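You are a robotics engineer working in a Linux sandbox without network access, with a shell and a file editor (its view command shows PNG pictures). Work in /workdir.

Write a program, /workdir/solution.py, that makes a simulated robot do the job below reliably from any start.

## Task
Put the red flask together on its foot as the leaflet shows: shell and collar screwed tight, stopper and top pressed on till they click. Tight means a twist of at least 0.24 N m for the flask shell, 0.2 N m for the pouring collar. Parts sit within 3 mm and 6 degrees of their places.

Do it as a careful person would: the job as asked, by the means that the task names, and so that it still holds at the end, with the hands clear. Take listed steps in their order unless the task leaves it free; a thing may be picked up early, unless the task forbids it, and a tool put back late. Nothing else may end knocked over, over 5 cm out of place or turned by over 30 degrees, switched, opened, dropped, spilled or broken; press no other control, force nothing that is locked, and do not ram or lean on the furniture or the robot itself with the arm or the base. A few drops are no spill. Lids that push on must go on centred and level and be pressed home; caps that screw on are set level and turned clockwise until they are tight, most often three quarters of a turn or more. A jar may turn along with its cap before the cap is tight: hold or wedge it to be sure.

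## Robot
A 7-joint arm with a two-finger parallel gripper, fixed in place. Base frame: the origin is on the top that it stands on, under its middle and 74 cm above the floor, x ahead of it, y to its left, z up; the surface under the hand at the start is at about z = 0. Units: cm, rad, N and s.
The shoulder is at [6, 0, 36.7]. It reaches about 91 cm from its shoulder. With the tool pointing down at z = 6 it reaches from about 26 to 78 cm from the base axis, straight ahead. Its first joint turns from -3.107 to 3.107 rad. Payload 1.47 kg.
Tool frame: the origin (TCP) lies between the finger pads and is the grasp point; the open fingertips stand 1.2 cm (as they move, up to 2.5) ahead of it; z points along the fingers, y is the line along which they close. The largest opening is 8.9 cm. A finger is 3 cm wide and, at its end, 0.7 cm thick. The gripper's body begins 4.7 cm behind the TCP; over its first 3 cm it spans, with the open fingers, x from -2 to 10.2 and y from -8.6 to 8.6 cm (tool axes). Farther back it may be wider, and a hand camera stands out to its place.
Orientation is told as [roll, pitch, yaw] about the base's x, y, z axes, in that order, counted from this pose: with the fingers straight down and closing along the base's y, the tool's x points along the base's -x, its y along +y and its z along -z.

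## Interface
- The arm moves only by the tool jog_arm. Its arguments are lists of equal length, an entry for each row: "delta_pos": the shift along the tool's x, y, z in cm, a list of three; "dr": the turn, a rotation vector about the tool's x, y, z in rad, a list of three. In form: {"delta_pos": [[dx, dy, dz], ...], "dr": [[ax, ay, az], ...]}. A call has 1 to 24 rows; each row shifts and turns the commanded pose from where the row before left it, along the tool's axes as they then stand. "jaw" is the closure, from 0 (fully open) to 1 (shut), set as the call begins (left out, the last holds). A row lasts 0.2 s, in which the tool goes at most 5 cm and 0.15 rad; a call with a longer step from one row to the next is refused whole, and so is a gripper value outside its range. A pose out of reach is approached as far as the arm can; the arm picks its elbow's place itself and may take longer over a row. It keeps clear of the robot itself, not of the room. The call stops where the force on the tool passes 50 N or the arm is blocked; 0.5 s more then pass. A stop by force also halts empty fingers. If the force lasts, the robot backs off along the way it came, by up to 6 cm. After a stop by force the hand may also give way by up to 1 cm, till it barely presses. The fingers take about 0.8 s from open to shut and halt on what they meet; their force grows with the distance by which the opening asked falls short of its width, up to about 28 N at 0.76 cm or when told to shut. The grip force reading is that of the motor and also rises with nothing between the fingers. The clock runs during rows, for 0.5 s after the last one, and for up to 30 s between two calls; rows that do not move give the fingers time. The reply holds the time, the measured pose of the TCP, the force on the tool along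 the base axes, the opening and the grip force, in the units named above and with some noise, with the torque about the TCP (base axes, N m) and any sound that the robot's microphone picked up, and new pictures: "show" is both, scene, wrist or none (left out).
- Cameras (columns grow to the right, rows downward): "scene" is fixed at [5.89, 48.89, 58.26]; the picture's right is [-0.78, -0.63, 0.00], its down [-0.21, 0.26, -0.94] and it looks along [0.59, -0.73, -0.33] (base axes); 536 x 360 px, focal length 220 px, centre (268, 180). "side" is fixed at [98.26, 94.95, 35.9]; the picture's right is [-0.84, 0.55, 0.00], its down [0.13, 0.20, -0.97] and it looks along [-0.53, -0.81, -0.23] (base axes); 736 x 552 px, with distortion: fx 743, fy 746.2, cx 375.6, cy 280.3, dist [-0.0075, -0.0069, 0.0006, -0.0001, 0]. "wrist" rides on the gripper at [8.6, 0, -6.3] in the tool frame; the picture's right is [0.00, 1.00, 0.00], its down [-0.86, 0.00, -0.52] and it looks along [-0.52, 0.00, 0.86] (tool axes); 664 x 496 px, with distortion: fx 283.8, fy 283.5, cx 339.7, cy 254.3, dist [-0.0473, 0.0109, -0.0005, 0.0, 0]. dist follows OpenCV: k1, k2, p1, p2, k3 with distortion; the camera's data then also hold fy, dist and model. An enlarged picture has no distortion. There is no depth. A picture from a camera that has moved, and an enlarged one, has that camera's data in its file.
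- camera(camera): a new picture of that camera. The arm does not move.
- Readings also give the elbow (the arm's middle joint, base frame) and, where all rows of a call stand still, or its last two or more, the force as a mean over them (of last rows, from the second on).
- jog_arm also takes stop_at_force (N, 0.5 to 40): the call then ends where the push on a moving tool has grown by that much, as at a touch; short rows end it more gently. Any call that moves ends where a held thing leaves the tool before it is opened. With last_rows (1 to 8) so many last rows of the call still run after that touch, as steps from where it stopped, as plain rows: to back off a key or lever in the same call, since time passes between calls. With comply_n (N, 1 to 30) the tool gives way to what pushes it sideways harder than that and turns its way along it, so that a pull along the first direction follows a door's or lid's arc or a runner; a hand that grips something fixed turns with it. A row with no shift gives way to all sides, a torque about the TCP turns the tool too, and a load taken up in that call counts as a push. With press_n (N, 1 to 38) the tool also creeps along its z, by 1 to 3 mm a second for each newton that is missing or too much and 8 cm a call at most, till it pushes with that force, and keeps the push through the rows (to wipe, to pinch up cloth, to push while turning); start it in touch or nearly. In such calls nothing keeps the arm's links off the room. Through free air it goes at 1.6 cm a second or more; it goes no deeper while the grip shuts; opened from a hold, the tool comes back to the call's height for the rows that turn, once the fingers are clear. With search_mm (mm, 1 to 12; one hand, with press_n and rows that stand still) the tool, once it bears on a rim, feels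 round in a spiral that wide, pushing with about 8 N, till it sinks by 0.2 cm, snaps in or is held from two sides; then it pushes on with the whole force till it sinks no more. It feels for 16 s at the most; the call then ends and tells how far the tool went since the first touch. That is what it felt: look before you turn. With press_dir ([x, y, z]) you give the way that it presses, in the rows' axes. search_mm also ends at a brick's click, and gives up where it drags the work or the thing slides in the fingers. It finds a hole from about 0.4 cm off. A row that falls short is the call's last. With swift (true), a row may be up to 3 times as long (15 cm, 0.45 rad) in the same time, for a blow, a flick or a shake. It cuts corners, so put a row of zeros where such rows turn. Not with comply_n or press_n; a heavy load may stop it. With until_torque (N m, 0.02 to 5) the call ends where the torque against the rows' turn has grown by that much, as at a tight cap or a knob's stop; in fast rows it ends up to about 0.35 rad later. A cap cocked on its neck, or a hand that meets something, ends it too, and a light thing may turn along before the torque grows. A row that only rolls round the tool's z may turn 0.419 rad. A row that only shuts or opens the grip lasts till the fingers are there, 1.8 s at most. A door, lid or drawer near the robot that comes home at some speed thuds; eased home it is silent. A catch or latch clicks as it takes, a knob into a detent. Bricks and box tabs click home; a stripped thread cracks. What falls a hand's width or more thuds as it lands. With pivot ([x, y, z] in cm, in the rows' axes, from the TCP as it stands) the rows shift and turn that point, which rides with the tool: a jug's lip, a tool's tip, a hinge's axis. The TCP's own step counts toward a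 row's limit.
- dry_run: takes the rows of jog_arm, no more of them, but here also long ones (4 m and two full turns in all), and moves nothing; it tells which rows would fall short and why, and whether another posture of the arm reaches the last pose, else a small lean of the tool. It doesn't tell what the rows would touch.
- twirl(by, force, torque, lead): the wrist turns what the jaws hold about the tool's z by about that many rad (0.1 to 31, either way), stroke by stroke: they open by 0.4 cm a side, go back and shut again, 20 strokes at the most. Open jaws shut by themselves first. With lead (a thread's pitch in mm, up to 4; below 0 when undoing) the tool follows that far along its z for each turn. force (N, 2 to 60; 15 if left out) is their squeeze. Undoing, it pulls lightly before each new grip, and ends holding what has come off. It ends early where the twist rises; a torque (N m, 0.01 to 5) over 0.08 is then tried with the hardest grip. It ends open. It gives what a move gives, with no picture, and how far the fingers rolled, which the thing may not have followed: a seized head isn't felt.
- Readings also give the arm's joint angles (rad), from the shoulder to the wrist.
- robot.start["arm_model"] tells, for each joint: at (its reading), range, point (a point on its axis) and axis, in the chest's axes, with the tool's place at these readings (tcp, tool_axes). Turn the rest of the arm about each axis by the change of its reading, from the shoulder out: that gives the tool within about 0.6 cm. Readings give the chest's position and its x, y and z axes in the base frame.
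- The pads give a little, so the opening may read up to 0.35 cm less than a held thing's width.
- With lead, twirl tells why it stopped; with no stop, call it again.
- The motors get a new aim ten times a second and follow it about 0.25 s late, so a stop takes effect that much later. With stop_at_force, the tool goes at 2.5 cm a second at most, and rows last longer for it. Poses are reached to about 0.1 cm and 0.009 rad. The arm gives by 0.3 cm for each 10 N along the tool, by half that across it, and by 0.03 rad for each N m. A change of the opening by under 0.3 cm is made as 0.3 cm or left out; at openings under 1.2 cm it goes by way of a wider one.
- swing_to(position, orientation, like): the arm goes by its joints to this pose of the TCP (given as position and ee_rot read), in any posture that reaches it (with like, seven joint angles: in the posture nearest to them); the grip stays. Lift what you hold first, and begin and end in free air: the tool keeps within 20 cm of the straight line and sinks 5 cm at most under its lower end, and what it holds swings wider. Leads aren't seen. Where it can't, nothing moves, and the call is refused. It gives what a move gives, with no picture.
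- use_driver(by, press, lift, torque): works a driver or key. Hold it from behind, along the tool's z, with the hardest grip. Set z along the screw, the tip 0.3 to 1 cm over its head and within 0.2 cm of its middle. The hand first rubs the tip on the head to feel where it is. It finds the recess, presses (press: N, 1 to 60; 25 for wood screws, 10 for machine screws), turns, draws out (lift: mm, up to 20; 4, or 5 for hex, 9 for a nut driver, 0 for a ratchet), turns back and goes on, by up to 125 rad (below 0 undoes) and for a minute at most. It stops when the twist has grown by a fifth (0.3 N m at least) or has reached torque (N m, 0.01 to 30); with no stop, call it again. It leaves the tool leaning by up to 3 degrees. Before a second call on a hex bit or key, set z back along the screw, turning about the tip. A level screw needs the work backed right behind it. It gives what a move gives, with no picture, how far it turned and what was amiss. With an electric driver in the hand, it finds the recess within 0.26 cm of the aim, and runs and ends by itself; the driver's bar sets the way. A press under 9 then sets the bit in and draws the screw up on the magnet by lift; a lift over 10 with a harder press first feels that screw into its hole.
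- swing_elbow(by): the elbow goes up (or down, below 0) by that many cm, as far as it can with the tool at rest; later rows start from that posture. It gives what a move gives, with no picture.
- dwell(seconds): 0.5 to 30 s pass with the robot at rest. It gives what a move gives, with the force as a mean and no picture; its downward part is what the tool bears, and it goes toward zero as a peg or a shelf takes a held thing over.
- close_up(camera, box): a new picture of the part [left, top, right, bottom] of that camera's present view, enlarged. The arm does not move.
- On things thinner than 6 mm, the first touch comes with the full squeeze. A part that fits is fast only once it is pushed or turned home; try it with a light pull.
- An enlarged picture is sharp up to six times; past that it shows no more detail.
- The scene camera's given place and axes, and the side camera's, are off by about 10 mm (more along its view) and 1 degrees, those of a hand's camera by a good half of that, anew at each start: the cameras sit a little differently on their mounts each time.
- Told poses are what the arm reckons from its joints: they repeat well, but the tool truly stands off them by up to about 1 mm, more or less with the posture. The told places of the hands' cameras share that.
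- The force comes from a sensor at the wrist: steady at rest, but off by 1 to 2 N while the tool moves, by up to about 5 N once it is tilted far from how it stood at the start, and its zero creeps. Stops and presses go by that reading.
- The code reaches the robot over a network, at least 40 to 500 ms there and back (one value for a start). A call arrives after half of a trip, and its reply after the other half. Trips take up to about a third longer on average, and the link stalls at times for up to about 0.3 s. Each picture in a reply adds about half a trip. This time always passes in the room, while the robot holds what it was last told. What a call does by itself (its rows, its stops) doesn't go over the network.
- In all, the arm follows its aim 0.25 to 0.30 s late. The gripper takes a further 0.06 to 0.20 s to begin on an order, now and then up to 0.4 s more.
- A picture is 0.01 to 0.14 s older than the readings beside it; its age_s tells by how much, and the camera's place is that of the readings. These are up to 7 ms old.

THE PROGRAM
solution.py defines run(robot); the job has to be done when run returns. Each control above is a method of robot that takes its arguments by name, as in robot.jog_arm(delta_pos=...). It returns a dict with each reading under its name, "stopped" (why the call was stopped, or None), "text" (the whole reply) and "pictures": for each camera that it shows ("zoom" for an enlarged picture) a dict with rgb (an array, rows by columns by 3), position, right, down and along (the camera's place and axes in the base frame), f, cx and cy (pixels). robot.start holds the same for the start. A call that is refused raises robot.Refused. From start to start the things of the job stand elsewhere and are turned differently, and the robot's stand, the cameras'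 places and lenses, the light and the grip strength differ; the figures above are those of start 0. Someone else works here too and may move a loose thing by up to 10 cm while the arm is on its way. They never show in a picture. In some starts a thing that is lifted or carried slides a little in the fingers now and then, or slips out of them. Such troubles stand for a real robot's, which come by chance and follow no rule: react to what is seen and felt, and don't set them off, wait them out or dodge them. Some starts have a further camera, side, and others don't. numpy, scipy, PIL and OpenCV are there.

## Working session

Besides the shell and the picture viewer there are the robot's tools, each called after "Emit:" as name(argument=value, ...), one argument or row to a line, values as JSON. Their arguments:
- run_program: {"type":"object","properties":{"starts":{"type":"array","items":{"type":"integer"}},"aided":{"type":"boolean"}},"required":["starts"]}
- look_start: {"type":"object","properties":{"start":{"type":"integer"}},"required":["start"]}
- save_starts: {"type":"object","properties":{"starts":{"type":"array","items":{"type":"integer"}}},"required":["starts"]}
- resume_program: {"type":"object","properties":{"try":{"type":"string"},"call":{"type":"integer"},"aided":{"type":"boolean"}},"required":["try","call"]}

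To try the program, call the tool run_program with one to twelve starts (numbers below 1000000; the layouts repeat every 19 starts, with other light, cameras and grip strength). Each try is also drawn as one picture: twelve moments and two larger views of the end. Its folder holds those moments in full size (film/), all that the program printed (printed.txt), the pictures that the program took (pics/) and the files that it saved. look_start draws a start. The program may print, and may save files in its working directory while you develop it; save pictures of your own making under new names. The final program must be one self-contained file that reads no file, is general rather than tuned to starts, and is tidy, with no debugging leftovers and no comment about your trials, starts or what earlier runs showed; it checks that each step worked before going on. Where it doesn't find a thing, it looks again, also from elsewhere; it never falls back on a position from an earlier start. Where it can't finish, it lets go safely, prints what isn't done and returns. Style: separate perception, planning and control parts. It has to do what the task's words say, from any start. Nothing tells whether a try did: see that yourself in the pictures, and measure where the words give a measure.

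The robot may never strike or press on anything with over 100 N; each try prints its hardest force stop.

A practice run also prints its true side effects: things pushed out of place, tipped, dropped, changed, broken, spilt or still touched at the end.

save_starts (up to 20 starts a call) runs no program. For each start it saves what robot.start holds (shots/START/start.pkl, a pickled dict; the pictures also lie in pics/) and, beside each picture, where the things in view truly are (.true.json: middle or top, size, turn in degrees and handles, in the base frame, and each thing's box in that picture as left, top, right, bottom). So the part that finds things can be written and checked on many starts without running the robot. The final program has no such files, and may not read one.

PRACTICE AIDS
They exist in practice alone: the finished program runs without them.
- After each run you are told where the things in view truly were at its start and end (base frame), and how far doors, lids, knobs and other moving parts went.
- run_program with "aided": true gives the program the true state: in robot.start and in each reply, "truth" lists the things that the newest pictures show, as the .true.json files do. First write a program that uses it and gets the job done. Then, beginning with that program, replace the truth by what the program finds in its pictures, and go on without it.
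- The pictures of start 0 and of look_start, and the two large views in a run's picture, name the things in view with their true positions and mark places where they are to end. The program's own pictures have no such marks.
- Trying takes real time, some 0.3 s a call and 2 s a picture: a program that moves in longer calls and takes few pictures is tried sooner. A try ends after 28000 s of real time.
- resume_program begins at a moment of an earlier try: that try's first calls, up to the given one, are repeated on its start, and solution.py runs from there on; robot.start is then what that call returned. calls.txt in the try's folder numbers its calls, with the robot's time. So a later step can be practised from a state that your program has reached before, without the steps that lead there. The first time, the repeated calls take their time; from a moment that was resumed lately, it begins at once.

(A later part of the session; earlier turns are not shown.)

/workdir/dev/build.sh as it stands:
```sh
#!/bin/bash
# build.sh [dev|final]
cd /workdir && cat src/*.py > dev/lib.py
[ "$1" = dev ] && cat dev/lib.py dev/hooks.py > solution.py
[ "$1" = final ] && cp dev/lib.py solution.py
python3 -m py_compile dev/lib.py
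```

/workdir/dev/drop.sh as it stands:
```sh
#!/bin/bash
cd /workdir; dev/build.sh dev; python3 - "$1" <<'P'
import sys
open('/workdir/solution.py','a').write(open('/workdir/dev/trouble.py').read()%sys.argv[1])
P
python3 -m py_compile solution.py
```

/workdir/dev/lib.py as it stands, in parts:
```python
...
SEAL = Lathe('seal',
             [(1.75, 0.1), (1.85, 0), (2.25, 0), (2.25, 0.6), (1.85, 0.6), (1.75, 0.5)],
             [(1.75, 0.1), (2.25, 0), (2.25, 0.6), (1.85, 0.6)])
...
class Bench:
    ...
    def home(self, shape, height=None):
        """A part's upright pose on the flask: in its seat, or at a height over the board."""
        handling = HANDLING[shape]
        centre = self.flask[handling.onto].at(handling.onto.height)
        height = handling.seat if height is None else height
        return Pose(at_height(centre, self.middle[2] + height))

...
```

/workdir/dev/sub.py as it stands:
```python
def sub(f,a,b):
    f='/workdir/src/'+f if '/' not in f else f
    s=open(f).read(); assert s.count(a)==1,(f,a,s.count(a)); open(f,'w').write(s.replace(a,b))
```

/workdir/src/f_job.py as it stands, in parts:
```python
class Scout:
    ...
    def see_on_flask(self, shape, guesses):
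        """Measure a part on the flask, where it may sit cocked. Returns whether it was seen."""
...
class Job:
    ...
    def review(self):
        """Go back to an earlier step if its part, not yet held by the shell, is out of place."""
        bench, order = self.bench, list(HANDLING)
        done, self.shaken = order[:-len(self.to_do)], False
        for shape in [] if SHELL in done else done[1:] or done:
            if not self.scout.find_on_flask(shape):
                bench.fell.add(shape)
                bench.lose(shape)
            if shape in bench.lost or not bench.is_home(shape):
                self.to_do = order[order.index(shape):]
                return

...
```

Emit:
run_program(
  starts=[224,226,227,228,229,230,231,219],
  aided=true,
)

```text
start 224: the program crashed; ended at 95 s after 56 calls; force stops 0; side effects: none; picture: runs/058_start224/film.png
truly, at the start (base frame, cm): rubber cushion middle [54.0, 18.2, 3.3], turned -135.0 degrees; glass liner middle [44.4, -8.4, 9.3], turned -135.0 degrees; neck seal middle [60.7, 24.2, 3.7], turned -135.0 degrees; flask shell middle [36.6, -16.1, 9.8], turned -135.0 degrees; pouring collar middle [35.6, 0.5, 3.7], turned -135.0 degrees; flask stopper middle [29.2, -5.9, 4.2], turned -135.0 degrees; flask top middle [63.9, 13.9, 4.8], turned -135.0 degrees; flask foot middle [49.0, 4.7, 3.5], turned -135.0 degrees; flask board middle [49.0, 4.7, 1.8], turned -135.0 degrees; flask leaflet middle [85.5, 3.8, 13.3], turned -136.0 degrees
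truly, at the end (base frame, cm): rubber cushion middle [49.0, 4.7, 3.8], turned -135.0 degrees; glass liner middle [44.4, -8.4, 9.3], turned -135.0 degrees; neck seal middle [60.7, 24.2, 3.7], turned -135.0 degrees; flask shell middle [36.6, -16.1, 9.8], turned -135.0 degrees; pouring collar middle [35.6, 0.5, 3.7], turned -135.0 degrees; flask stopper middle [29.2, -5.9, 4.2], turned -135.0 degrees; flask top middle [63.9, 13.9, 4.8], turned -135.0 degrees; flask foot middle [49.1, 4.7, 3.5], turned -135.0 degrees; flask board middle [49.0, 4.7, 1.8], turned -135.0 degrees; flask leaflet middle [85.5, 3.8, 13.3], turned -136.0 degrees
Traceback (most recent call last):
  File "solution.py", line 1908, in run
    try: _run(spy)
         ~~~~^^^^^
  File "solution.py", line 1833, in run
    job.assemble()
    ~~~~~~~~~~~~^^
  File "solution.py", line 1822, in assemble
    self.advance(shape)
    ~~~~~~~~~~~~^^^^^^^
  File "solution.py", line 1765, in advance
    self.carrier.set_on(shape)
    ~~~~~~~~~~~~~~~~~~~^^^^^^^
  File "solution.py", line 1897, in w
    try: r=fn(self,*a,**k)
           ~~^^^^^^^^^^^^^
  File "solution.py", line 1621, in set_on
    if not self.scout.see_on_flask(shape, [pose] + [bench.home(SEAL)] * (shape is SEAL)):
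                                                    ~~~~~~~~~~^^^^^^
  File "solution.py", line 756, in home
    centre = self.flask[handling.onto].at(handling.onto.height)
             ~~~~~~~~~~^^^^^^^^^^^^^^^
KeyError: <<run_path>.Lathe object at 0x7fa97cdba710>

start 226: the program crashed; ended at 91 s after 58 calls; force stops 0; side effects: none; picture: runs/058_start226/film.png
truly, at the start (base frame, cm): rubber cushion middle [54.0, 25.2, 3.3], turned -135.0 degrees; glass liner middle [44.4, -1.3, 9.3], turned -135.0 degrees; neck seal middle [60.7, 31.2, 3.7], turned -135.0 degrees; flask shell middle [36.6, -9.1, 9.8], turned -135.0 degrees; pouring collar middle [35.6, 7.6, 3.7], turned -135.0 degrees; flask stopper middle [29.2, 1.2, 4.2], turned -135.0 degrees; flask top middle [63.9, 21.0, 4.8], turned -135.0 degrees; flask foot middle [49.0, 11.8, 3.5], turned -135.0 degrees; flask board middle [49.0, 11.8, 1.8], turned -135.0 degrees
truly, at the end (base frame, cm): rubber cushion middle [49.1, 11.7, 3.8], turned -135.0 degrees; glass liner middle [44.4, -1.3, 9.3], turned -135.0 degrees; neck seal middle [60.7, 31.2, 3.7], turned -135.0 degrees; flask shell middle [36.6, -9.1, 9.8], turned -135.0 degrees; pouring collar middle [35.6, 7.6, 3.7], turned -135.0 degrees; flask stopper middle [29.2, 1.2, 4.2], turned -135.0 degrees; flask top middle [63.9, 21.0, 4.8], turned -135.0 degrees; flask foot middle [49.1, 11.8, 3.5], turned -135.0 degrees; flask board middle [49.0, 11.8, 1.8], turned -135.0 degrees; flask leaflet middle [86.5, 11.1, 13.3], turned -135.0 degrees
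Traceback (most recent call last):
  File "solution.py", line 1908, in run
    try: _run(spy)
         ~~~~^^^^^
  File "solution.py", line 1833, in run
    job.assemble()
    ~~~~~~~~~~~~^^
  File "solution.py", line 1822, in assemble
    self.advance(shape)
    ~~~~~~~~~~~~^^^^^^^
  File "solution.py", line 1765, in advance
    self.carrier.set_on(shape)
    ~~~~~~~~~~~~~~~~~~~^^^^^^^
  File "solution.py", line 1897, in w
    try: r=fn(self,*a,**k)
           ~~^^^^^^^^^^^^^
  File "solution.py", line 1621, in set_on
    if not self.scout.see_on_flask(shape, [pose] + [bench.home(SEAL)] * (shape is SEAL)):
                                                    ~~~~~~~~~~^^^^^^
  File "solution.py", line 756, in home
    centre = self.flask[handling.onto].at(handling.onto.height)
             ~~~~~~~~~~^^^^^^^^^^^^^^^
KeyError: <<run_path>.Lathe object at 0x7f21247b6710>

start 227: the program crashed; ended at 81 s after 55 calls; force stops 0; side effects: none; picture: runs/058_start227/film.png
truly, at the start (base frame, cm): rubber cushion middle [54.0, 25.2, 3.3], turned -135.0 degrees; glass liner middle [44.4, -1.3, 9.3], turned -135.0 degrees; neck seal middle [60.7, 31.2, 3.7], turned -135.0 degrees; flask shell middle [36.6, -9.1, 9.8], turned -135.0 degrees; pouring collar middle [35.6, 7.6, 3.7], turned -135.0 degrees; flask stopper middle [29.2, 1.2, 4.2], turned -135.0 degrees; flask top middle [63.9, 21.0, 4.8], turned -135.0 degrees; flask foot middle [49.0, 11.8, 3.5], turned -135.0 degrees; flask board middle [49.0, 11.8, 1.8], turned -135.0 degrees; flask leaflet middle [86.5, 11.1, 13.3], turned -135.0 degrees
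truly, at the end (base frame, cm): rubber cushion middle [49.0, 11.8, 3.8], turned -135.0 degrees; glass liner middle [44.4, -1.3, 9.3], turned -135.0 degrees; neck seal middle [60.7, 31.2, 3.7], turned -135.0 degrees; flask shell middle [36.6, -9.1, 9.8], turned -135.0 degrees; pouring collar middle [35.6, 7.6, 3.7], turned -135.0 degrees; flask stopper middle [29.2, 1.2, 4.2], turned -135.0 degrees; flask top middle [63.9, 21.0, 4.8], turned -135.0 degrees; flask foot middle [49.1, 11.8, 3.5], turned -135.0 degrees; flask board middle [49.0, 11.8, 1.8], turned -135.0 degrees; flask leaflet middle [86.5, 11.1, 13.3], turned -135.0 degrees
Traceback (most recent call last):
  File "solution.py", line 1908, in run
    try: _run(spy)
         ~~~~^^^^^
  File "solution.py", line 1833, in run
    job.assemble()
    ~~~~~~~~~~~~^^
  File "solution.py", line 1822, in assemble
    self.advance(shape)
    ~~~~~~~~~~~~^^^^^^^
  File "solution.py", line 1765, in advance
    self.carrier.set_on(shape)
    ~~~~~~~~~~~~~~~~~~~^^^^^^^
  File "solution.py", line 1897, in w
    try: r=fn(self,*a,**k)
           ~~^^^^^^^^^^^^^
  File "solution.py", line 1621, in set_on
    if not self.scout.see_on_flask(shape, [pose] + [bench.home(SEAL)] * (shape is SEAL)):
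                                                    ~~~~~~~~~~^^^^^^
  File "solution.py", line 756, in home
    centre = self.flask[handling.onto].at(handling.onto.height)
             ~~~~~~~~~~^^^^^^^^^^^^^^^
KeyError: <<run_path>.Lathe object at 0x7f6ab6dc6710>

start 228: the program crashed; ended at 100 s after 57 calls; force stops 0; side effects: none; picture: runs/058_start228/film.png
truly, at the start (base frame, cm): rubber cushion middle [54.0, 32.3, 3.3], turned -135.0 degrees; glass liner middle [44.4, 5.8, 9.3], turned -135.0 degrees; neck seal middle [60.7, 38.3, 3.7], turned -135.0 degrees; flask shell middle [36.6, -2.0, 9.8], turned -135.0 degrees; pouring collar middle [35.6, 14.6, 3.7], turned -135.0 degrees; flask stopper middle [29.2, 8.3, 4.2], turned -135.0 degrees; flask top middle [63.9, 28.1, 4.8], turned -135.0 degrees; flask foot middle [49.0, 18.9, 3.5], turned -135.0 degrees; flask board middle [49.0, 18.9, 1.8], turned -135.0 degrees
truly, at the end (base frame, cm): rubber cushion middle [49.1, 18.9, 3.8], turned -135.0 degrees; glass liner middle [44.4, 5.8, 9.3], turned -135.0 degrees; neck seal middle [60.7, 38.3, 3.7], turned -135.0 degrees; flask shell middle [36.6, -2.0, 9.8], turned -135.0 degrees; pouring collar middle [35.6, 14.6, 3.7], turned -135.0 degrees; flask stopper middle [29.2, 8.3, 4.2], turned -135.0 degrees; flask top middle [63.9, 28.1, 4.8], turned -135.0 degrees; flask foot middle [49.1, 18.9, 3.5], turned -135.0 degrees; flask board middle [49.0, 18.9, 1.8], turned -135.0 degrees; flask leaflet middle [82.5, 15.0, 13.3], turned -136.0 degrees
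Traceback (most recent call last):
  File "solution.py", line 1908, in run
    try: _run(spy)
         ~~~~^^^^^
  File "solution.py", line 1833, in run
    job.assemble()
    ~~~~~~~~~~~~^^
  File "solution.py", line 1822, in assemble
    self.advance(shape)
    ~~~~~~~~~~~~^^^^^^^
  File "solution.py", line 1765, in advance
    self.carrier.set_on(shape)
    ~~~~~~~~~~~~~~~~~~~^^^^^^^
  File "solution.py", line 1897, in w
    try: r=fn(self,*a,**k)
           ~~^^^^^^^^^^^^^
  File "solution.py", line 1621, in set_on
    if not self.scout.see_on_flask(shape, [pose] + [bench.home(SEAL)] * (shape is SEAL)):
                                                    ~~~~~~~~~~^^^^^^
  File "solution.py", line 756, in home
    centre = self.flask[handling.onto].at(handling.onto.height)
             ~~~~~~~~~~^^^^^^^^^^^^^^^
KeyError: <<run_path>.Lathe object at 0x7f180dff6710>

start 229: the program crashed; ended at 89 s after 54 calls; force stops 0; side effects: none; picture: runs/058_start229/film.png
truly, at the start (base frame, cm): rubber cushion middle [54.0, 32.3, 3.3], turned -135.0 degrees; glass liner middle [44.4, 5.8, 9.3], turned -135.0 degrees; neck seal middle [60.7, 38.3, 3.7], turned -135.0 degrees; flask shell middle [36.6, -2.0, 9.8], turned -135.0 degrees; pouring collar middle [35.6, 14.6, 3.7], turned -135.0 degrees; flask stopper middle [29.2, 8.3, 4.2], turned -135.0 degrees; flask top middle [63.9, 28.1, 4.8], turned -135.0 degrees; flask foot middle [49.0, 18.9, 3.5], turned -135.0 degrees; flask board middle [49.0, 18.9, 1.8], turned -135.0 degrees
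truly, at the end (base frame, cm): rubber cushion middle [49.1, 18.8, 3.8], turned -135.0 degrees; glass liner middle [44.4, 5.8, 9.3], turned -135.0 degrees; neck seal middle [60.7, 38.3, 3.7], turned -135.0 degrees; flask shell middle [36.6, -2.0, 9.8], turned -135.0 degrees; pouring collar middle [35.6, 14.6, 3.7], turned -135.0 degrees; flask stopper middle [29.2, 8.3, 4.2], turned -135.0 degrees; flask top middle [63.9, 28.1, 4.8], turned -135.0 degrees; flask foot middle [49.1, 18.9, 3.5], turned -135.0 degrees; flask board middle [49.0, 18.9, 1.8], turned -135.0 degrees; flask leaflet middle [86.4, 20.1, 13.3], turned -136.0 degrees
Traceback (most recent call last):
  File "solution.py", line 1908, in run
    try: _run(spy)
         ~~~~^^^^^
  File "solution.py", line 1833, in run
    job.assemble()
    ~~~~~~~~~~~~^^
  File "solution.py", line 1822, in assemble
    self.advance(shape)
    ~~~~~~~~~~~~^^^^^^^
  File "solution.py", line 1765, in advance
    self.carrier.set_on(shape)
    ~~~~~~~~~~~~~~~~~~~^^^^^^^
  File "solution.py", line 1897, in w
    try: r=fn(self,*a,**k)
           ~~^^^^^^^^^^^^^
  File "solution.py", line 1621, in set_on
    if not self.scout.see_on_flask(shape, [pose] + [bench.home(SEAL)] * (shape is SEAL)):
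                                                    ~~~~~~~~~~^^^^^^
  File "solution.py", line 756, in home
    centre = self.flask[handling.onto].at(handling.onto.height)
             ~~~~~~~~~~^^^^^^^^^^^^^^^
KeyError: <<run_path>.Lathe object at 0x7fa0fd612710>

start 230: the program crashed; ended at 90 s after 56 calls; force stops 0; side effects: none; picture: runs/058_start230/film.png
truly, at the start (base frame, cm): rubber cushion middle [54.0, 32.3, 3.3], turned -135.0 degrees; glass liner middle [44.4, 5.8, 9.3], turned -135.0 degrees; neck seal middle [60.7, 38.3, 3.7], turned -135.0 degrees; flask shell middle [36.6, -2.0, 9.8], turned -135.0 degrees; pouring collar middle [35.6, 14.6, 3.7], turned -135.0 degrees; flask stopper middle [29.2, 8.3, 4.2], turned -135.0 degrees; flask top middle [63.9, 28.1, 4.8], turned -135.0 degrees; flask foot middle [49.0, 18.9, 3.5], turned -135.0 degrees; flask board middle [49.0, 18.9, 1.8], turned -135.0 degrees
truly, at the end (base frame, cm): rubber cushion middle [49.1, 18.9, 3.8], turned -135.0 degrees; glass liner middle [44.4, 5.8, 9.3], turned -135.0 degrees; neck seal middle [60.7, 38.3, 3.7], turned -135.0 degrees; flask shell middle [36.6, -2.0, 9.8], turned -135.0 degrees; pouring collar middle [35.6, 14.6, 3.7], turned -135.0 degrees; flask stopper middle [29.2, 8.3, 4.2], turned -135.0 degrees; flask top middle [63.9, 28.1, 4.8], turned -135.0 degrees; flask foot middle [49.1, 18.9, 3.5], turned -135.0 degrees; flask board middle [49.0, 18.9, 1.8], turned -135.0 degrees; flask leaflet middle [88.5, 21.4, 13.3], turned -137.0 degrees
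Traceback (most recent call last):
  File "solution.py", line 1908, in run
    try: _run(spy)
         ~~~~^^^^^
  File "solution.py", line 1833, in run
    job.assemble()
    ~~~~~~~~~~~~^^
  File "solution.py", line 1822, in assemble
    self.advance(shape)
    ~~~~~~~~~~~~^^^^^^^
  File "solution.py", line 1765, in advance
    self.carrier.set_on(shape)
    ~~~~~~~~~~~~~~~~~~~^^^^^^^
  File "solution.py", line 1897, in w
    try: r=fn(self,*a,**k)
           ~~^^^^^^^^^^^^^
  File "solution.py", line 1621, in set_on
    if not self.scout.see_on_flask(shape, [pose] + [bench.home(SEAL)] * (shape is SEAL)):
                                                    ~~~~~~~~~~^^^^^^
  File "solution.py", line 756, in home
    centre = self.flask[handling.onto].at(handling.onto.height)
             ~~~~~~~~~~^^^^^^^^^^^^^^^
KeyError: <<run_path>.Lathe object at 0x7fe6e19aa710>

start 231: the program crashed; ended at 113 s after 75 calls; force stops 0; side effects: none; picture: runs/058_start231/film.png
truly, at the start (base frame, cm): rubber cushion middle [61.0, 25.2, 3.3], turned -135.0 degrees; glass liner middle [51.5, -1.3, 9.3], turned -135.0 degrees; neck seal middle [67.7, 31.3, 3.7], turned -135.0 degrees; flask shell middle [43.7, -9.1, 9.8], turned -135.0 degrees; pouring collar middle [42.6, 7.6, 3.7], turned -135.0 degrees; flask stopper middle [36.3, 1.2, 4.2], turned -135.0 degrees; flask top middle [70.9, 21.0, 4.8], turned -135.0 degrees
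truly, at the end (base frame, cm): rubber cushion middle [56.1, 11.8, 3.8], turned -135.0 degrees; glass liner middle [51.5, -1.3, 9.3], turned -135.0 degrees; neck seal middle [67.7, 31.3, 3.7], turned -135.0 degrees; flask shell middle [43.7, -9.1, 9.8], turned -135.0 degrees; pouring collar middle [42.6, 7.6, 3.7], turned -135.0 degrees; flask stopper middle [36.3, 1.2, 4.2], turned -135.0 degrees; flask top middle [70.9, 21.0, 4.8], turned -135.0 degrees; flask foot middle [56.1, 11.8, 3.5], turned -135.0 degrees; flask board middle [56.1, 11.8, 1.8], turned -135.0 degrees; flask leaflet middle [90.9, 10.8, 13.3], turned -135.0 degrees
Traceback (most recent call last):
  File "solution.py", line 1908, in run
    try: _run(spy)
         ~~~~^^^^^
  File "solution.py", line 1833, in run
    job.assemble()
    ~~~~~~~~~~~~^^
  File "solution.py", line 1822, in assemble
    self.advance(shape)
    ~~~~~~~~~~~~^^^^^^^
  File "solution.py", line 1765, in advance
    self.carrier.set_on(shape)
    ~~~~~~~~~~~~~~~~~~~^^^^^^^
  File "solution.py", line 1897, in w
    try: r=fn(self,*a,**k)
           ~~^^^^^^^^^^^^^
  File "solution.py", line 1621, in set_on
    if not self.scout.see_on_flask(shape, [pose] + [bench.home(SEAL)] * (shape is SEAL)):
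                                                    ~~~~~~~~~~^^^^^^
  File "solution.py", line 756, in home
    centre = self.flask[handling.onto].at(handling.onto.height)
             ~~~~~~~~~~^^^^^^^^^^^^^^^
KeyError: <<run_path>.Lathe object at 0x7fd9b59ae710>

start 219: the program crashed; ended at 96 s after 58 calls; force stops 0; side effects: none; picture: runs/058_start219/film.png
truly, at the start (base frame, cm): rubber cushion middle [57.5, 28.8, 3.3], turned -135.0 degrees; glass liner middle [47.9, 2.3, 9.3], turned -135.0 degrees; neck seal middle [64.2, 34.8, 3.7], turned -135.0 degrees; flask shell middle [40.2, -5.5, 9.8], turned -135.0 degrees; pouring collar middle [39.1, 11.1, 3.7], turned -135.0 degrees; flask stopper middle [32.7, 4.7, 4.2], turned -135.0 degrees; flask top middle [67.4, 24.5, 4.8], turned -135.0 degrees; flask foot middle [52.5, 15.3, 3.5], turned -135.0 degrees; flask board middle [52.5, 15.3, 1.8], turned -135.0 degrees
truly, at the end (base frame, cm): rubber cushion middle [52.6, 15.3, 3.8], turned -135.0 degrees; glass liner middle [47.9, 2.3, 9.3], turned -135.0 degrees; neck seal middle [64.2, 34.8, 3.7], turned -135.0 degrees; flask shell middle [40.2, -5.5, 9.8], turned -135.0 degrees; pouring collar middle [39.1, 11.1, 3.7], turned -135.0 degrees; flask stopper middle [32.7, 4.7, 4.2], turned -135.0 degrees; flask top middle [67.4, 24.5, 4.8], turned -135.0 degrees; flask foot middle [52.6, 15.4, 3.5], turned -135.0 degrees; flask board middle [52.5, 15.3, 1.8], turned -135.0 degrees; flask leaflet middle [90.0, 14.6, 13.3], turned -135.0 degrees
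Traceback (most recent call last):
  File "solution.py", line 1908, in run
    try: _run(spy)
         ~~~~^^^^^
  File "solution.py", line 1833, in run
    job.assemble()
    ~~~~~~~~~~~~^^
  File "solution.py", line 1822, in assemble
    self.advance(shape)
    ~~~~~~~~~~~~^^^^^^^
  File "solution.py", line 1765, in advance
    self.carrier.set_on(shape)
    ~~~~~~~~~~~~~~~~~~~^^^^^^^
  File "solution.py", line 1897, in w
    try: r=fn(self,*a,**k)
           ~~^^^^^^^^^^^^^
  File "solution.py", line 1621, in set_on
    if not self.scout.see_on_flask(shape, [pose] + [bench.home(SEAL)] * (shape is SEAL)):
                                                    ~~~~~~~~~~^^^^^^
  File "solution.py", line 756, in home
    centre = self.flask[handling.onto].at(handling.onto.height)
             ~~~~~~~~~~^^^^^^^^^^^^^^^
KeyError: <<run_path>.Lathe object at 0x7f78031a6710>
```

```bash
cd /workdir && cat > /tmp/ed.py <<'E'
import sys; sys.path.insert(0,'/workdir/dev')
from sub import sub
J='src/f_job.py'
sub(J,'''        if not self.scout.see_on_flask(shape, [pose] + [bench.home(SEAL)] * (shape is SEAL)):
''','''        if not self.scout.see_on_flask(shape, [pose, bench.home(shape)]):
''')
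sub(J,'''                self.to_do = order[order.index(shape):]
''','''                self.to_do, self.shaken = order[order.index(shape):], True
''')
E
python3 /tmp/ed.py && dev/drop.sh "dict(seal=1.0,liner=.4,span=(.15,.9))"; cat dev/sum.py; cat dev/brief.sh
```

```text
# sum.py runprefix : one line per run
import sys,glob,re
for d in sorted(glob.glob('/workdir/runs/'+sys.argv[1]+'*')):
    try: L=open(d+'/log.txt').read().split('\n')
    except FileNotFoundError: continue
    pecks={}; cur=None
    for l in L:
        if l.startswith('== set_on'): cur=l.split()[2]
        elif l.startswith('== ') and not l.startswith('== set_on'): cur=None
        elif cur and 'stop_at_force' in l: pecks[cur]=pecks.get(cur,0)+1
    fast=[l.split()[2] for l in L if l.startswith('== fasten')]
    maxF=max([abs(float(x)) for l in L for m in re.findall(r'F=\[([^\]]*)\]',l) for x in m.split(',')]+[0])
    tz=[float(m) for l in L for m in re.findall(r'Tz=([-0-9.]+)',l)]
    print(d.split('/')[-1],'pecks',{k:v for k,v in pecks.items() if v>(2 if k=='shell' else 1)},'refasten',[f for i,f in enumerate(fast) if f in fast[:i]],'raise',sum(l.startswith('== rescue') for l in L),'Fmax',maxF,'Tmax',max(tz+[0]),L[-2][:9],[l.strip()[:90] for l in L if 'TRUEMOVE' in l])
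#!/bin/bash
# brief.sh run [from] : steps and mishaps only
d=$(ls -d /workdir/runs/$1* | tail -1); awk -v p="${2:-.}" '$0~p{f=1} f' $d/log.txt | grep "^!!\|^== \(pick\|rescue\|put_down\|locate\|review\|fasten\|unscrew\)\|TRUEMOVE" | grep -v divider | sed 's/== //; s/ *(call \([0-9]*\))/@\1/; s/Mishap//; s/, /,/g' | tr '\n' ';' | cut -c1-${3:-1500}; echo
```

Emit:
run_program(
  starts=[224,226],
  aided=true,
)

```text
start 224: the program ran to its end; ended at 703 s after 370 calls; force stops 0; side effects: none; picture: runs/059_start224/film.png
truly, at the start (base frame, cm): rubber cushion middle [54.0, 18.2, 3.3], turned -135.0 degrees; glass liner middle [44.4, -8.4, 9.3], turned -135.0 degrees; neck seal middle [60.7, 24.2, 3.7], turned -135.0 degrees; flask shell middle [36.6, -16.1, 9.8], turned -135.0 degrees; pouring collar middle [35.6, 0.5, 3.7], turned -135.0 degrees; flask stopper middle [29.2, -5.9, 4.2], turned -135.0 degrees; flask top middle [63.9, 13.9, 4.8], turned -135.0 degrees; flask foot middle [49.0, 4.7, 3.5], turned -135.0 degrees; flask board middle [49.0, 4.7, 1.8], turned -135.0 degrees; flask leaflet middle [85.5, 3.8, 13.3], turned -136.0 degrees
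truly, at the end (base frame, cm): rubber cushion middle [49.0, 4.7, 3.8], turned -137.0 degrees; glass liner middle [49.1, 4.8, 10.2], turned -71.0 degrees; neck seal middle [49.1, 4.7, 15.9], turned -124.0 degrees; flask shell middle [49.0, 4.7, 10.8], turned -136.0 degrees; pouring collar middle [49.0, 4.7, 17.9], turned -134.0 degrees; flask stopper middle [49.0, 4.7, 19.1], turned -135.0 degrees; flask top middle [49.0, 4.7, 19.5], turned -135.0 degrees; flask foot middle [49.0, 4.7, 3.5], turned -136.0 degrees; flask board middle [49.0, 4.7, 1.8], turned -135.0 degrees; flask leaflet middle [85.5, 3.8, 13.3], turned -136.0 degrees
drop liner [46.4 -2.5  5.9]
   now [46.5, -2.5, 9.3] 0
The liner: it slipped out of the fingers; looking again.
drop seal [55.7 15.9 14.4]
   now [55.8, 16.0, 2.7] 0
The seal: it is not seen in the fingers; looking again.
The flask is assembled.

start 226: the program ran to its end; ended at 605 s after 341 calls; force stops 0; side effects: none; picture: runs/059_start226/film.png
truly, at the start (base frame, cm): rubber cushion middle [54.0, 25.2, 3.3], turned -135.0 degrees; glass liner middle [44.4, -1.3, 9.3], turned -135.0 degrees; neck seal middle [60.7, 31.2, 3.7], turned -135.0 degrees; flask shell middle [36.6, -9.1, 9.8], turned -135.0 degrees; pouring collar middle [35.6, 7.6, 3.7], turned -135.0 degrees; flask stopper middle [29.2, 1.2, 4.2], turned -135.0 degrees; flask top middle [63.9, 21.0, 4.8], turned -135.0 degrees; flask foot middle [49.0, 11.8, 3.5], turned -135.0 degrees; flask board middle [49.0, 11.8, 1.8], turned -135.0 degrees
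truly, at the end (base frame, cm): rubber cushion middle [49.0, 11.8, 3.8], turned -137.0 degrees; glass liner middle [49.0, 11.7, 10.2], turned -72.0 degrees; neck seal middle [49.1, 11.8, 15.9], turned -132.0 degrees; flask shell middle [49.0, 11.8, 10.8], turned -137.0 degrees; pouring collar middle [49.0, 11.8, 17.9], turned -171.0 degrees; flask stopper middle [49.0, 11.8, 19.1], turned -125.0 degrees; flask top middle [49.0, 11.8, 19.5], turned -135.0 degrees; flask foot middle [49.0, 11.8, 3.5], turned -137.0 degrees; flask board middle [49.0, 11.8, 1.8], turned -135.0 degrees; flask leaflet middle [86.5, 11.1, 13.3], turned -135.0 degrees
drop seal [56.6 24.7  5.8]
   now [56.8, 24.7, 2.7] 0
The seal: it is not seen in the fingers; looking again.
The flask is assembled.
```

```bash
cd /workdir && for s in 224 226; do dev/brief.sh 059_start$s . 900; done; dev/drop.sh "dict(seal=1.0,liner=.4,cushion=.25,shell=.2,collar=.2,stopper=.2,top=.2,span=(.15,1))"
```

```text
pick cushion@37;fasten cushion@57;pick liner@65;!! EMULATED DROP liner [46.4 -2.5  5.9];!! NOW [46.5,-2.5,9.3] 0;!! set_on ('it slipped out of the fingers');put_down@84;locate liner@89;review@100;pick liner@102;fasten liner@122;pick seal@124;!! EMULATED DROP seal [55.7 15.9 14.4];!! NOW [55.8,16.0,2.7] 0;!! set_on ('it is not seen in the fingers');locate seal@150;review@160;rescue seal@162;fasten seal@184;pick shell@208;fasten shell@232;pick collar@251;fasten collar@271;pick stopper@291;fasten stopper@311;pick top@329;fasten top@352;

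pick cushion@38;fasten cushion@61;pick liner@69;fasten liner@91;pick seal@93;!! EMULATED DROP seal [56.6 24.7  5.8];!! NOW [56.8,24.7,2.7] 0;!! set_on ('it is not seen in the fingers');locate seal@122;review@132;rescue seal@134;fasten seal@156;pick shell@179;fasten shell@202;pick collar@222;fasten collar@241;pick stopper@263;fasten stopper@284;pick top@299;fasten top@321;
```

Emit:
run_program(
  starts=[227,228,229,230,231,219,217,222],
  aided=true,
)

```text
start 227: the program ran to its end; ended at 706 s after 404 calls; force stops 0; side effects: none; picture: runs/060_start227/film.png
truly, at the start (base frame, cm): rubber cushion middle [54.0, 25.2, 3.3], turned -135.0 degrees; glass liner middle [44.4, -1.3, 9.3], turned -135.0 degrees; neck seal middle [60.7, 31.2, 3.7], turned -135.0 degrees; flask shell middle [36.6, -9.1, 9.8], turned -135.0 degrees; pouring collar middle [35.6, 7.6, 3.7], turned -135.0 degrees; flask stopper middle [29.2, 1.2, 4.2], turned -135.0 degrees; flask top middle [63.9, 21.0, 4.8], turned -135.0 degrees; flask foot middle [49.0, 11.8, 3.5], turned -135.0 degrees; flask board middle [49.0, 11.8, 1.8], turned -135.0 degrees; flask leaflet middle [86.5, 11.1, 13.3], turned -135.0 degrees
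truly, at the end (base frame, cm): rubber cushion middle [49.1, 11.8, 3.8], turned -137.0 degrees; glass liner middle [49.1, 11.8, 10.2], turned -70.0 degrees; neck seal middle [49.2, 11.8, 15.9], turned -1.0 degrees; flask shell middle [49.0, 11.8, 10.8], turned -140.0 degrees; pouring collar middle [49.0, 11.8, 17.9], turned 176.0 degrees; flask stopper middle [49.0, 11.8, 19.1], turned -135.0 degrees; flask top middle [49.0, 11.8, 19.5], turned -135.0 degrees; flask foot middle [49.0, 11.8, 3.5], turned -136.0 degrees; flask board middle [49.0, 11.8, 1.8], turned -135.0 degrees; flask leaflet middle [86.5, 11.1, 13.3], turned -135.0 degrees
drop seal [57.6 26.4  5.9]
   now [57.8, 26.3, 2.7] 0
The seal: it is not seen in the fingers; looking again.
The shell: it is not seen in the fingers; looking again.
drop shell [42.3  0.5  4.8]
   now [42.4, 0.5, 9.8] 0
The shell: it slipped out of the fingers; looking again.
The flask is assembled.

start 228: the program ran to its end; ended at 1086 s after 608 calls; force stops 0; side effects: none; picture: runs/060_start228/film.png
truly, at the start (base frame, cm): rubber cushion middle [54.0, 32.3, 3.3], turned -135.0 degrees; glass liner middle [44.4, 5.8, 9.3], turned -135.0 degrees; neck seal middle [60.7, 38.3, 3.7], turned -135.0 degrees; flask shell middle [36.6, -2.0, 9.8], turned -135.0 degrees; pouring collar middle [35.6, 14.6, 3.7], turned -135.0 degrees; flask stopper middle [29.2, 8.3, 4.2], turned -135.0 degrees; flask top middle [63.9, 28.1, 4.8], turned -135.0 degrees; flask foot middle [49.0, 18.9, 3.5], turned -135.0 degrees; flask board middle [49.0, 18.9, 1.8], turned -135.0 degrees
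truly, at the end (base frame, cm): rubber cushion middle [49.1, 18.9, 3.8], turned -136.0 degrees; glass liner middle [49.2, 18.8, 10.2], turned -71.0 degrees; neck seal middle [49.2, 18.8, 15.9], turned -92.0 degrees; flask shell middle [49.1, 18.9, 10.8], turned -136.0 degrees; pouring collar middle [49.1, 18.9, 17.9], turned -179.0 degrees; flask stopper middle [49.1, 18.9, 19.1], turned -134.0 degrees; flask top middle [49.1, 18.9, 19.5], turned -135.0 degrees; flask foot middle [49.1, 18.9, 3.5], turned -136.0 degrees; flask board middle [49.0, 18.9, 1.8], turned -135.0 degrees; flask leaflet middle [82.5, 15.0, 13.3], turned -136.0 degrees
The cushion: it slipped; looking again.
drop seal [53.  25.4 19.3]
   now [52.9, 25.3, 3.2] 13
The seal: it is not seen in the fingers; looking again.
The seal: it is not seen in the fingers; looking again.
The collar: it is no longer where it was; looking again.
drop top [60.6 26.3  4.3]
   now [60.6, 26.1, 4.8] 0
The top: it slipped out of the fingers; looking again.
The flask is assembled.

start 229: the program ran to its end; ended at 601 s after 333 calls; force stops 0; side effects: none; picture: runs/060_start229/film.png
truly, at the start (base frame, cm): rubber cushion middle [54.0, 32.3, 3.3], turned -135.0 degrees; glass liner middle [44.4, 5.8, 9.3], turned -135.0 degrees; neck seal middle [60.7, 38.3, 3.7], turned -135.0 degrees; flask shell middle [36.6, -2.0, 9.8], turned -135.0 degrees; pouring collar middle [35.6, 14.6, 3.7], turned -135.0 degrees; flask stopper middle [29.2, 8.3, 4.2], turned -135.0 degrees; flask top middle [63.9, 28.1, 4.8], turned -135.0 degrees; flask foot middle [49.0, 18.9, 3.5], turned -135.0 degrees; flask board middle [49.0, 18.9, 1.8], turned -135.0 degrees
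truly, at the end (base frame, cm): rubber cushion middle [49.1, 18.9, 3.8], turned -136.0 degrees; glass liner middle [49.0, 18.9, 10.2], turned -70.0 degrees; neck seal middle [49.0, 19.0, 15.9], turned -127.0 degrees; flask shell middle [49.0, 18.9, 10.8], turned -136.0 degrees; pouring collar middle [49.0, 18.9, 17.9], turned 175.0 degrees; flask stopper middle [49.0, 18.9, 19.1], turned -135.0 degrees; flask top middle [49.0, 18.9, 19.5], turned -135.0 degrees; flask foot middle [49.0, 18.9, 3.5], turned -137.0 degrees; flask board middle [49.0, 18.9, 1.8], turned -135.0 degrees; flask leaflet middle [86.4, 20.1, 13.3], turned -136.0 degrees
drop seal [56.8 31.9  5.7]
   now [56.7, 31.9, 2.7] 0
The seal: it is not seen in the fingers; looking again.
The flask is assembled.

start 230: the program ran to its end; ended at 687 s after 373 calls; force stops 0; side effects: none; picture: runs/060_start230/film.png
truly, at the start (base frame, cm): rubber cushion middle [54.0, 32.3, 3.3], turned -135.0 degrees; glass liner middle [44.4, 5.8, 9.3], turned -135.0 degrees; neck seal middle [60.7, 38.3, 3.7], turned -135.0 degrees; flask shell middle [36.6, -2.0, 9.8], turned -135.0 degrees; pouring collar middle [35.6, 14.6, 3.7], turned -135.0 degrees; flask stopper middle [29.2, 8.3, 4.2], turned -135.0 degrees; flask top middle [63.9, 28.1, 4.8], turned -135.0 degrees; flask foot middle [49.0, 18.9, 3.5], turned -135.0 degrees; flask board middle [49.0, 18.9, 1.8], turned -135.0 degrees
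truly, at the end (base frame, cm): rubber cushion middle [49.1, 18.9, 3.8], turned -131.0 degrees; glass liner middle [49.2, 18.8, 10.2], turned -66.0 degrees; neck seal middle [49.1, 18.9, 15.9], turned -152.0 degrees; flask shell middle [49.1, 18.9, 10.8], turned -125.0 degrees; pouring collar middle [49.1, 18.9, 17.9], turned -178.0 degrees; flask stopper middle [49.1, 18.9, 19.1], turned -137.0 degrees; flask top middle [49.1, 18.9, 19.5], turned -135.0 degrees; flask foot middle [49.1, 18.9, 3.5], turned -136.0 degrees; flask board middle [49.0, 18.9, 1.8], turned -135.0 degrees; flask leaflet middle [88.5, 21.4, 13.3], turned -137.0 degrees
drop seal [53.9 27.2 14.5]
   now [53.9, 27.0, 2.7] 0
The seal: it is not seen in the fingers; looking again.
The shell: it is not seen in the fingers; looking again.
The stopper: it is no longer where it was; looking again.
The flask is assembled.

start 231: the program ran to its end; ended at 718 s after 399 calls; force stops 0; side effects: none; picture: runs/060_start231/film.png
truly, at the start (base frame, cm): rubber cushion middle [61.0, 25.2, 3.3], turned -135.0 degrees; glass liner middle [51.5, -1.3, 9.3], turned -135.0 degrees; neck seal middle [67.7, 31.3, 3.7], turned -135.0 degrees; flask shell middle [43.7, -9.1, 9.8], turned -135.0 degrees; pouring collar middle [42.6, 7.6, 3.7], turned -135.0 degrees; flask stopper middle [36.3, 1.2, 4.2], turned -135.0 degrees; flask top middle [70.9, 21.0, 4.8], turned -135.0 degrees
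truly, at the end (base frame, cm): rubber cushion middle [56.1, 11.8, 3.8], turned -134.0 degrees; glass liner middle [56.0, 11.8, 10.2], turned -70.0 degrees; neck seal middle [56.0, 11.7, 15.9], turned -138.0 degrees; flask shell middle [56.1, 11.8, 10.8], turned -136.0 degrees; pouring collar middle [56.1, 11.8, 17.9], turned -141.0 degrees; flask stopper middle [56.1, 11.8, 19.1], turned -134.0 degrees; flask top middle [56.1, 11.8, 19.5], turned -135.0 degrees; flask foot middle [56.1, 11.8, 3.5], turned -136.0 degrees; flask board middle [56.1, 11.8, 1.8], turned -135.0 degrees; flask leaflet middle [90.9, 10.8, 13.3], turned -135.0 degrees
drop seal [56.  11.7 19.1]
   now [56.1, 11.7, 16.9] 9
The seal: it is not seen in the fingers; looking again.
drop collar [47.7  9.1 19.7]
   now [47.6, 9.1, 3.7] 0
The collar: it slipped out of the fingers; looking again.
The flask is assembled.

start 219: the program ran to its end; ended at 1174 s after 650 calls; force stops 0; side effects: none; picture: runs/060_start219/film.png
truly, at the start (base frame, cm): rubber cushion middle [57.5, 28.8, 3.3], turned -135.0 degrees; glass liner middle [47.9, 2.3, 9.3], turned -135.0 degrees; neck seal middle [64.2, 34.8, 3.7], turned -135.0 degrees; flask shell middle [40.2, -5.5, 9.8], turned -135.0 degrees; pouring collar middle [39.1, 11.1, 3.7], turned -135.0 degrees; flask stopper middle [32.7, 4.7, 4.2], turned -135.0 degrees; flask top middle [67.4, 24.5, 4.8], turned -135.0 degrees; flask foot middle [52.5, 15.3, 3.5], turned -135.0 degrees; flask board middle [52.5, 15.3, 1.8], turned -135.0 degrees
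truly, at the end (base frame, cm): rubber cushion middle [52.6, 15.3, 3.8], turned -139.0 degrees; glass liner middle [52.5, 15.3, 10.2], turned -75.0 degrees; neck seal middle [52.6, 15.3, 15.9], turned 141.0 degrees; flask shell middle [52.6, 15.3, 10.8], turned -62.0 degrees; pouring collar middle [52.6, 15.3, 17.9], turned -83.0 degrees; flask stopper middle [52.6, 15.3, 19.1], turned -135.0 degrees; flask top middle [52.6, 15.3, 19.5], turned -135.0 degrees; flask foot middle [52.6, 15.3, 3.5], turned -137.0 degrees; flask board middle [52.5, 15.3, 1.8], turned -135.0 degrees; flask leaflet middle [90.0, 14.6, 13.3], turned -135.0 degrees
drop seal [53.5 17.  19.1]
   now [55.7, 22.3, 3.2] 167
The seal: it is not seen in the fingers; looking again.
The seal: it is not seen in the fingers; looking again.
drop shell [47.7  7.4 18.5]
   now [42.3, -2.7, 6.1] 90
The shell: it slipped out of the fingers; looking again.
The flask is assembled.

start 217: the program ran to its end; ended at 890 s after 444 calls; force stops 0; side effects: none; picture: runs/060_start217/film.png
truly, at the start (base frame, cm): rubber cushion middle [54.0, 32.3, 3.3], turned -135.0 degrees; glass liner middle [44.4, 5.8, 9.3], turned -135.0 degrees; neck seal middle [60.7, 38.3, 3.7], turned -135.0 degrees; flask shell middle [36.6, -2.0, 9.8], turned -135.0 degrees; pouring collar middle [35.6, 14.6, 3.7], turned -135.0 degrees; flask stopper middle [29.2, 8.3, 4.2], turned -135.0 degrees; flask top middle [63.9, 28.1, 4.8], turned -135.0 degrees
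truly, at the end (base frame, cm): rubber cushion middle [49.0, 18.8, 3.8], turned -136.0 degrees; glass liner middle [49.1, 18.8, 10.2], turned 111.0 degrees; neck seal middle [49.1, 18.9, 15.9], turned -132.0 degrees; flask shell middle [49.0, 18.9, 10.8], turned -137.0 degrees; pouring collar middle [49.0, 18.9, 17.9], turned -180.0 degrees; flask stopper middle [49.0, 18.9, 19.1], turned -135.0 degrees; flask top middle [49.0, 18.9, 19.5], turned -135.0 degrees; flask foot middle [49.0, 18.9, 3.5], turned -137.0 degrees; flask board middle [49.0, 18.9, 1.8], turned -135.0 degrees; flask leaflet middle [80.0, 12.4, 13.3], turned -136.0 degrees
drop liner [47.  13.1  6. ]
   now [44.5, 0.2, 5.1] 92
The liner: it slipped out of the fingers; looking again.
drop seal [56.8 32.   5.8]
   now [56.8, 31.9, 2.7] 0
The seal: it is not seen in the fingers; looking again.
The flask is assembled.

start 222: the program ran to its end; ended at 1259 s after 779 calls; force stops 0; side effects: none; picture: runs/060_start222/film.png
truly, at the start (base frame, cm): rubber cushion middle [54.0, 18.2, 3.3], turned -135.0 degrees; glass liner middle [44.4, -8.4, 9.3], turned -135.0 degrees; neck seal middle [60.7, 24.2, 3.7], turned -135.0 degrees; flask shell middle [36.6, -16.1, 9.8], turned -135.0 degrees; pouring collar middle [35.6, 0.5, 3.7], turned -135.0 degrees; flask stopper middle [29.2, -5.9, 4.2], turned -135.0 degrees; flask top middle [63.9, 13.9, 4.8], turned -135.0 degrees
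truly, at the end (base frame, cm): rubber cushion middle [49.0, 4.8, 3.8], turned -72.0 degrees; glass liner middle [49.1, 4.7, 10.2], turned -53.0 degrees; neck seal middle [49.2, 4.7, 15.9], turned -31.0 degrees; flask shell middle [49.0, 4.7, 10.8], turned -137.0 degrees; pouring collar middle [49.0, 4.7, 17.9], turned -135.0 degrees; flask stopper middle [49.0, 4.7, 19.1], turned -135.0 degrees; flask top middle [49.0, 4.7, 19.5], turned -135.0 degrees; flask foot middle [49.0, 4.7, 3.5], turned -137.0 degrees; flask board middle [49.0, 4.7, 1.8], turned -135.0 degrees; flask leaflet middle [87.3, 6.8, 13.3], turned -135.0 degrees
drop cushion [49.5  6.4  6. ]
   now [49.5, 5.9, 5.0] 38
The cushion: it is not seen in the fingers; looking again.
drop seal [52.7 11.3 19.3]
   now [52.8, 11.2, 3.2] 13
The seal: it is not seen in the fingers; looking again.
The seal: it is not seen in the fingers; looking again.
drop shell [41.3 -8.   4.3]
   now [41.5, -7.9, 9.8] 0
The shell: it slipped out of the fingers; looking again.
drop stopper [49.1  4.7 20.6]
   now [49.0, 4.7, 19.2] 0
The stopper: it slipped out of the fingers; looking again.
The flask is assembled.
```

```bash
cd /workdir; for s in 227 230; do echo "=== $s"; n=$(grep -n "^!! .*not seen in the fingers" runs/060_start$s/log.txt | sed -n 2p | cut -d: -f1); sed -n "$((n-12)),$((n+9))p" runs/060_start$s/log.txt | sed 's/ j=.*el=[^ ]*//' | cut -c1-175; done
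```

```text
=== 227
   GLANCE@172 stopper 0.61 scale 14.0 err [-0.12, -0.06, 0.08] tilt 0
173 jog_a n=1 t=247.0 p=[36.65,-8.92,21.97] e=[-0.002,0.004,-0.785] F=[0.8,0.4,0.1] Tz=0.0 w=6.29 g=0.1
   FIT@174 shell 0.71 ev 234 base [36.5, -9.01, 2.54] axis [0.0, 0.0, 1.0] moved [0.13, -0.21, 0.07] err [-0.1, 0.09, 0.14] tilt 0
175 jog_a n=1 t=248.7 p=[36.48,-9.01,21.91] e=[0.0,0.002,-0.785] F=[0.7,0.2,0.2] Tz=0.0 w=6.29 g=0.0
176 jog_a stop_at_force=4 n=8 t=250.9 p=[36.49,-9.0,18.28] e=[0.0,0.002,-0.785] F=[0.6,0.1,0.3] Tz=0.0 w=6.29 g=0.0
   FIT@177 shell 0.69 ev 221 base [36.49, -8.99, 2.51] axis [0.0, 0.0, 1.0] moved [0.02, 0.01, 0.03] err [-0.11, 0.11, 0.11] tilt 0
178 jog_a jaw=1.0 n=1 t=253.4 p=[36.5,-9.0,18.24] e=[-0.002,0.002,-0.784] F=[0.6,0.4,0.4] Tz=-0.01 w=4.27 g=27.4
179 jog_a n=7 t=255.4 p=[36.48,-8.96,20.07] e=[-0.002,0.0,-0.786] F=[0.4,0.3,0.0] Tz=-0.01 w=3.6 g=1.7
   FIT@180 shell 0.41 ev -3 base [36.6, -8.88, 3.21] axis [-0.024, 0.017, 1.0] moved [-0.01, 0.14, 1.13] err [-0.38, 0.25, 0.8] tilt 1
   FIT@180 shell 0.28 ev -81 base [37.91, -10.51, 4.94] axis [-0.156, 0.177, 0.972] moved [0.32, -0.09, -0.39] err [-0.05, -0.2, 2.34] tilt 1
   FIT@180 shell 0.26 ev -97 base [35.62, -8.3, 4.34] axis [0.06, -0.056, 0.997] moved [-1.32, -0.14, 0.2] err [-0.73, 0.29, 1.92] tilt 1
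   FIT@180 shell 0.72 ev 217 base [36.65, -8.92, 2.56] axis [-0.018, 0.003, 1.0] moved [-0.07, 0.15, 0.98] err [-0.28, 0.11, 0.16] tilt 1
!! pick Mishap('it is not seen in the fingers')
== let_go (call 180)
181 jog_a jaw=0.65 n=1 t=259.8 p=[36.48,-8.96,20.07] e=[0.0,0.0,-0.786] F=[0.6,0.3,-0.2] Tz=-0.01 w=3.07 g=0.1
182 jog_a jaw=0.49 n=1 t=260.8 p=[36.48,-8.96,20.06] e=[0.0,0.0,-0.786] F=[0.5,0.2,-0.1] Tz=0.0 w=4.61 g=0.0
183 jog_a n=2 t=261.9 p=[36.46,-8.99,24.0] e=[0.0,-0.002,-0.786] F=[0.8,0.2,-0.1] Tz=-0.01 w=4.61 g=0.1
== locate shell (call 183)
184 jog_a jaw=0.0 n=1 t=263.3 p=[36.42,-9.0,24.04] e=[0.0,-0.002,-0.786] F=[0.6,0.1,-0.1] Tz=-0.01 w=8.83 g=0.1
185 jog_a n=7 t=265.4 p=[37.65,3.33,32.48] e=[0.0,-0.003,-0.785] F=[1.1,0.0,0.2] Tz=-0.01 w=8.83 g=0.1
187 jog_a n=8 t=267.8 p=[57.44,23.16,32.42] e=[-0.002,-0.001,-0.787] F=[0.6,0.1,0.0] Tz=-0.01 w=8.83 g=0.0
189 jog_a n=4 t=270.2 p=[47.59,13.25,32.46] e=[-0.002,-0.001,-0.786] F=[0.7,0.1,-0.1] Tz=-0.01 w=8.83 g=0.0
=== 230
174 jog_a n=1 t=251.3 p=[36.65,-1.77,21.95] e=[-0.002,0.002,-0.782] F=[0.2,-0.4,-0.2] Tz=0.01 w=6.29 g=0.0
   FIT@175 shell 0.71 ev 233 base [36.69, -1.92, 2.48] axis [0.0, 0.0, 1.0] moved [-0.19, -0.12, 0.04] err [0.09, 0.08, 0.08] tilt 0
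176 jog_a n=1 t=253.2 p=[36.76,-1.96,21.83] e=[-0.002,0.002,-0.782] F=[0.0,-0.3,-0.3] Tz=0.01 w=6.29 g=0.1
177 jog_a n=1 t=254.1 p=[36.65,-2.0,21.85] e=[-0.002,0.0,-0.79] F=[-0.1,-0.1,-0.4] Tz=0.0 w=6.29 g=0.0
178 jog_a stop_at_force=4 n=8 t=256.5 p=[36.68,-1.91,18.22] e=[-0.002,0.002,-0.79] F=[-0.1,-0.2,-0.7] Tz=0.01 w=6.29 g=0.1
   FIT@179 shell 0.72 ev 237 base [36.68, -1.89, 2.46] axis [0.0, 0.0, 1.0] moved [0.03, 0.01, 0.02] err [0.08, 0.11, 0.06] tilt 0
180 jog_a jaw=1.0 n=1 t=259.2 p=[36.68,-1.92,18.23] e=[0.0,0.0,-0.79] F=[-0.4,0.0,-0.2] Tz=0.01 w=4.29 g=27.5
181 jog_a n=7 t=261.4 p=[36.7,-1.95,20.09] e=[0.0,0.0,-0.79] F=[-0.4,0.0,-0.5] Tz=0.0 w=4.29 g=0.5
   FIT@182 shell 0.35 ev -38 base [36.6, -1.98, 4.28] axis [-0.002, -0.002, 1.0] moved [0.02, -0.11, 0.04] err [-0.02, 0.0, 1.78] tilt 1
   FIT@182 shell 0.26 ev -95 base [38.01, -3.12, 4.4] axis [-0.141, 0.12, 0.983] moved [0.64, 0.08, 0.12] err [0.36, -0.23, 1.77] tilt 1
   FIT@182 shell 0.23 ev -122 base [36.19, -0.99, 5.23] axis [0.033, -0.066, 0.997] moved [-1.4, 0.29, -0.71] err [-0.16, 0.51, 2.71] tilt 1
   FIT@182 shell 0.67 ev 196 base [36.57, -1.97, 2.49] axis [-0.001, -0.001, 1.0] moved [0.06, -0.12, 1.02] err [-0.04, 0.03, -0.01] tilt 1
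!! pick Mishap('it is not seen in the fingers')
== let_go (call 182)
183 jog_a jaw=0.57 n=1 t=266.0 p=[36.71,-1.95,20.08] e=[0.0,0.0,-0.79] F=[-0.2,0.0,-0.4] Tz=0.0 w=3.8 g=0.0
184 jog_a jaw=0.4 n=1 t=267.3 p=[36.7,-1.95,20.08] e=[0.0,0.0,-0.79] F=[-0.3,-0.2,-0.3] Tz=0.0 w=5.28 g=0.0
185 jog_a n=2 t=268.5 p=[36.62,-1.92,24.07] e=[0.002,-0.004,-0.789] F=[-0.3,-0.4,-0.5] Tz=0.0 w=5.28 g=0.1
== locate shell (call 185)
186 jog_a jaw=0.0 n=1 t=269.9 p=[36.64,-1.92,24.06] e=[0.002,-0.004,-0.789] F=[-0.1,-0.3,-0.3] Tz=0.01 w=8.87 g=0.0
187 jog_a n=7 t=272.1 p=[37.73,10.49,32.43] e=[0.003,-0.005,-0.789] F=[0.1,-0.7,-0.7] Tz=0.01 w=8.87 g=0.0
189 jog_a n=8 t=274.7 p=[57.61,30.18,32.45] e=[0.002,-0.002,-0.791] F=[-0.2,-0.2,0.2] Tz=0.0 w=8.87 g=0.0
191 jog_a n=4 t=276.8 p=[47.58,20.26,32.45] e=[0.003,-0.004,-0.789] F=[-0.2,0.0,-0.1] Tz=0.0 w=8.87 g=0.0
```

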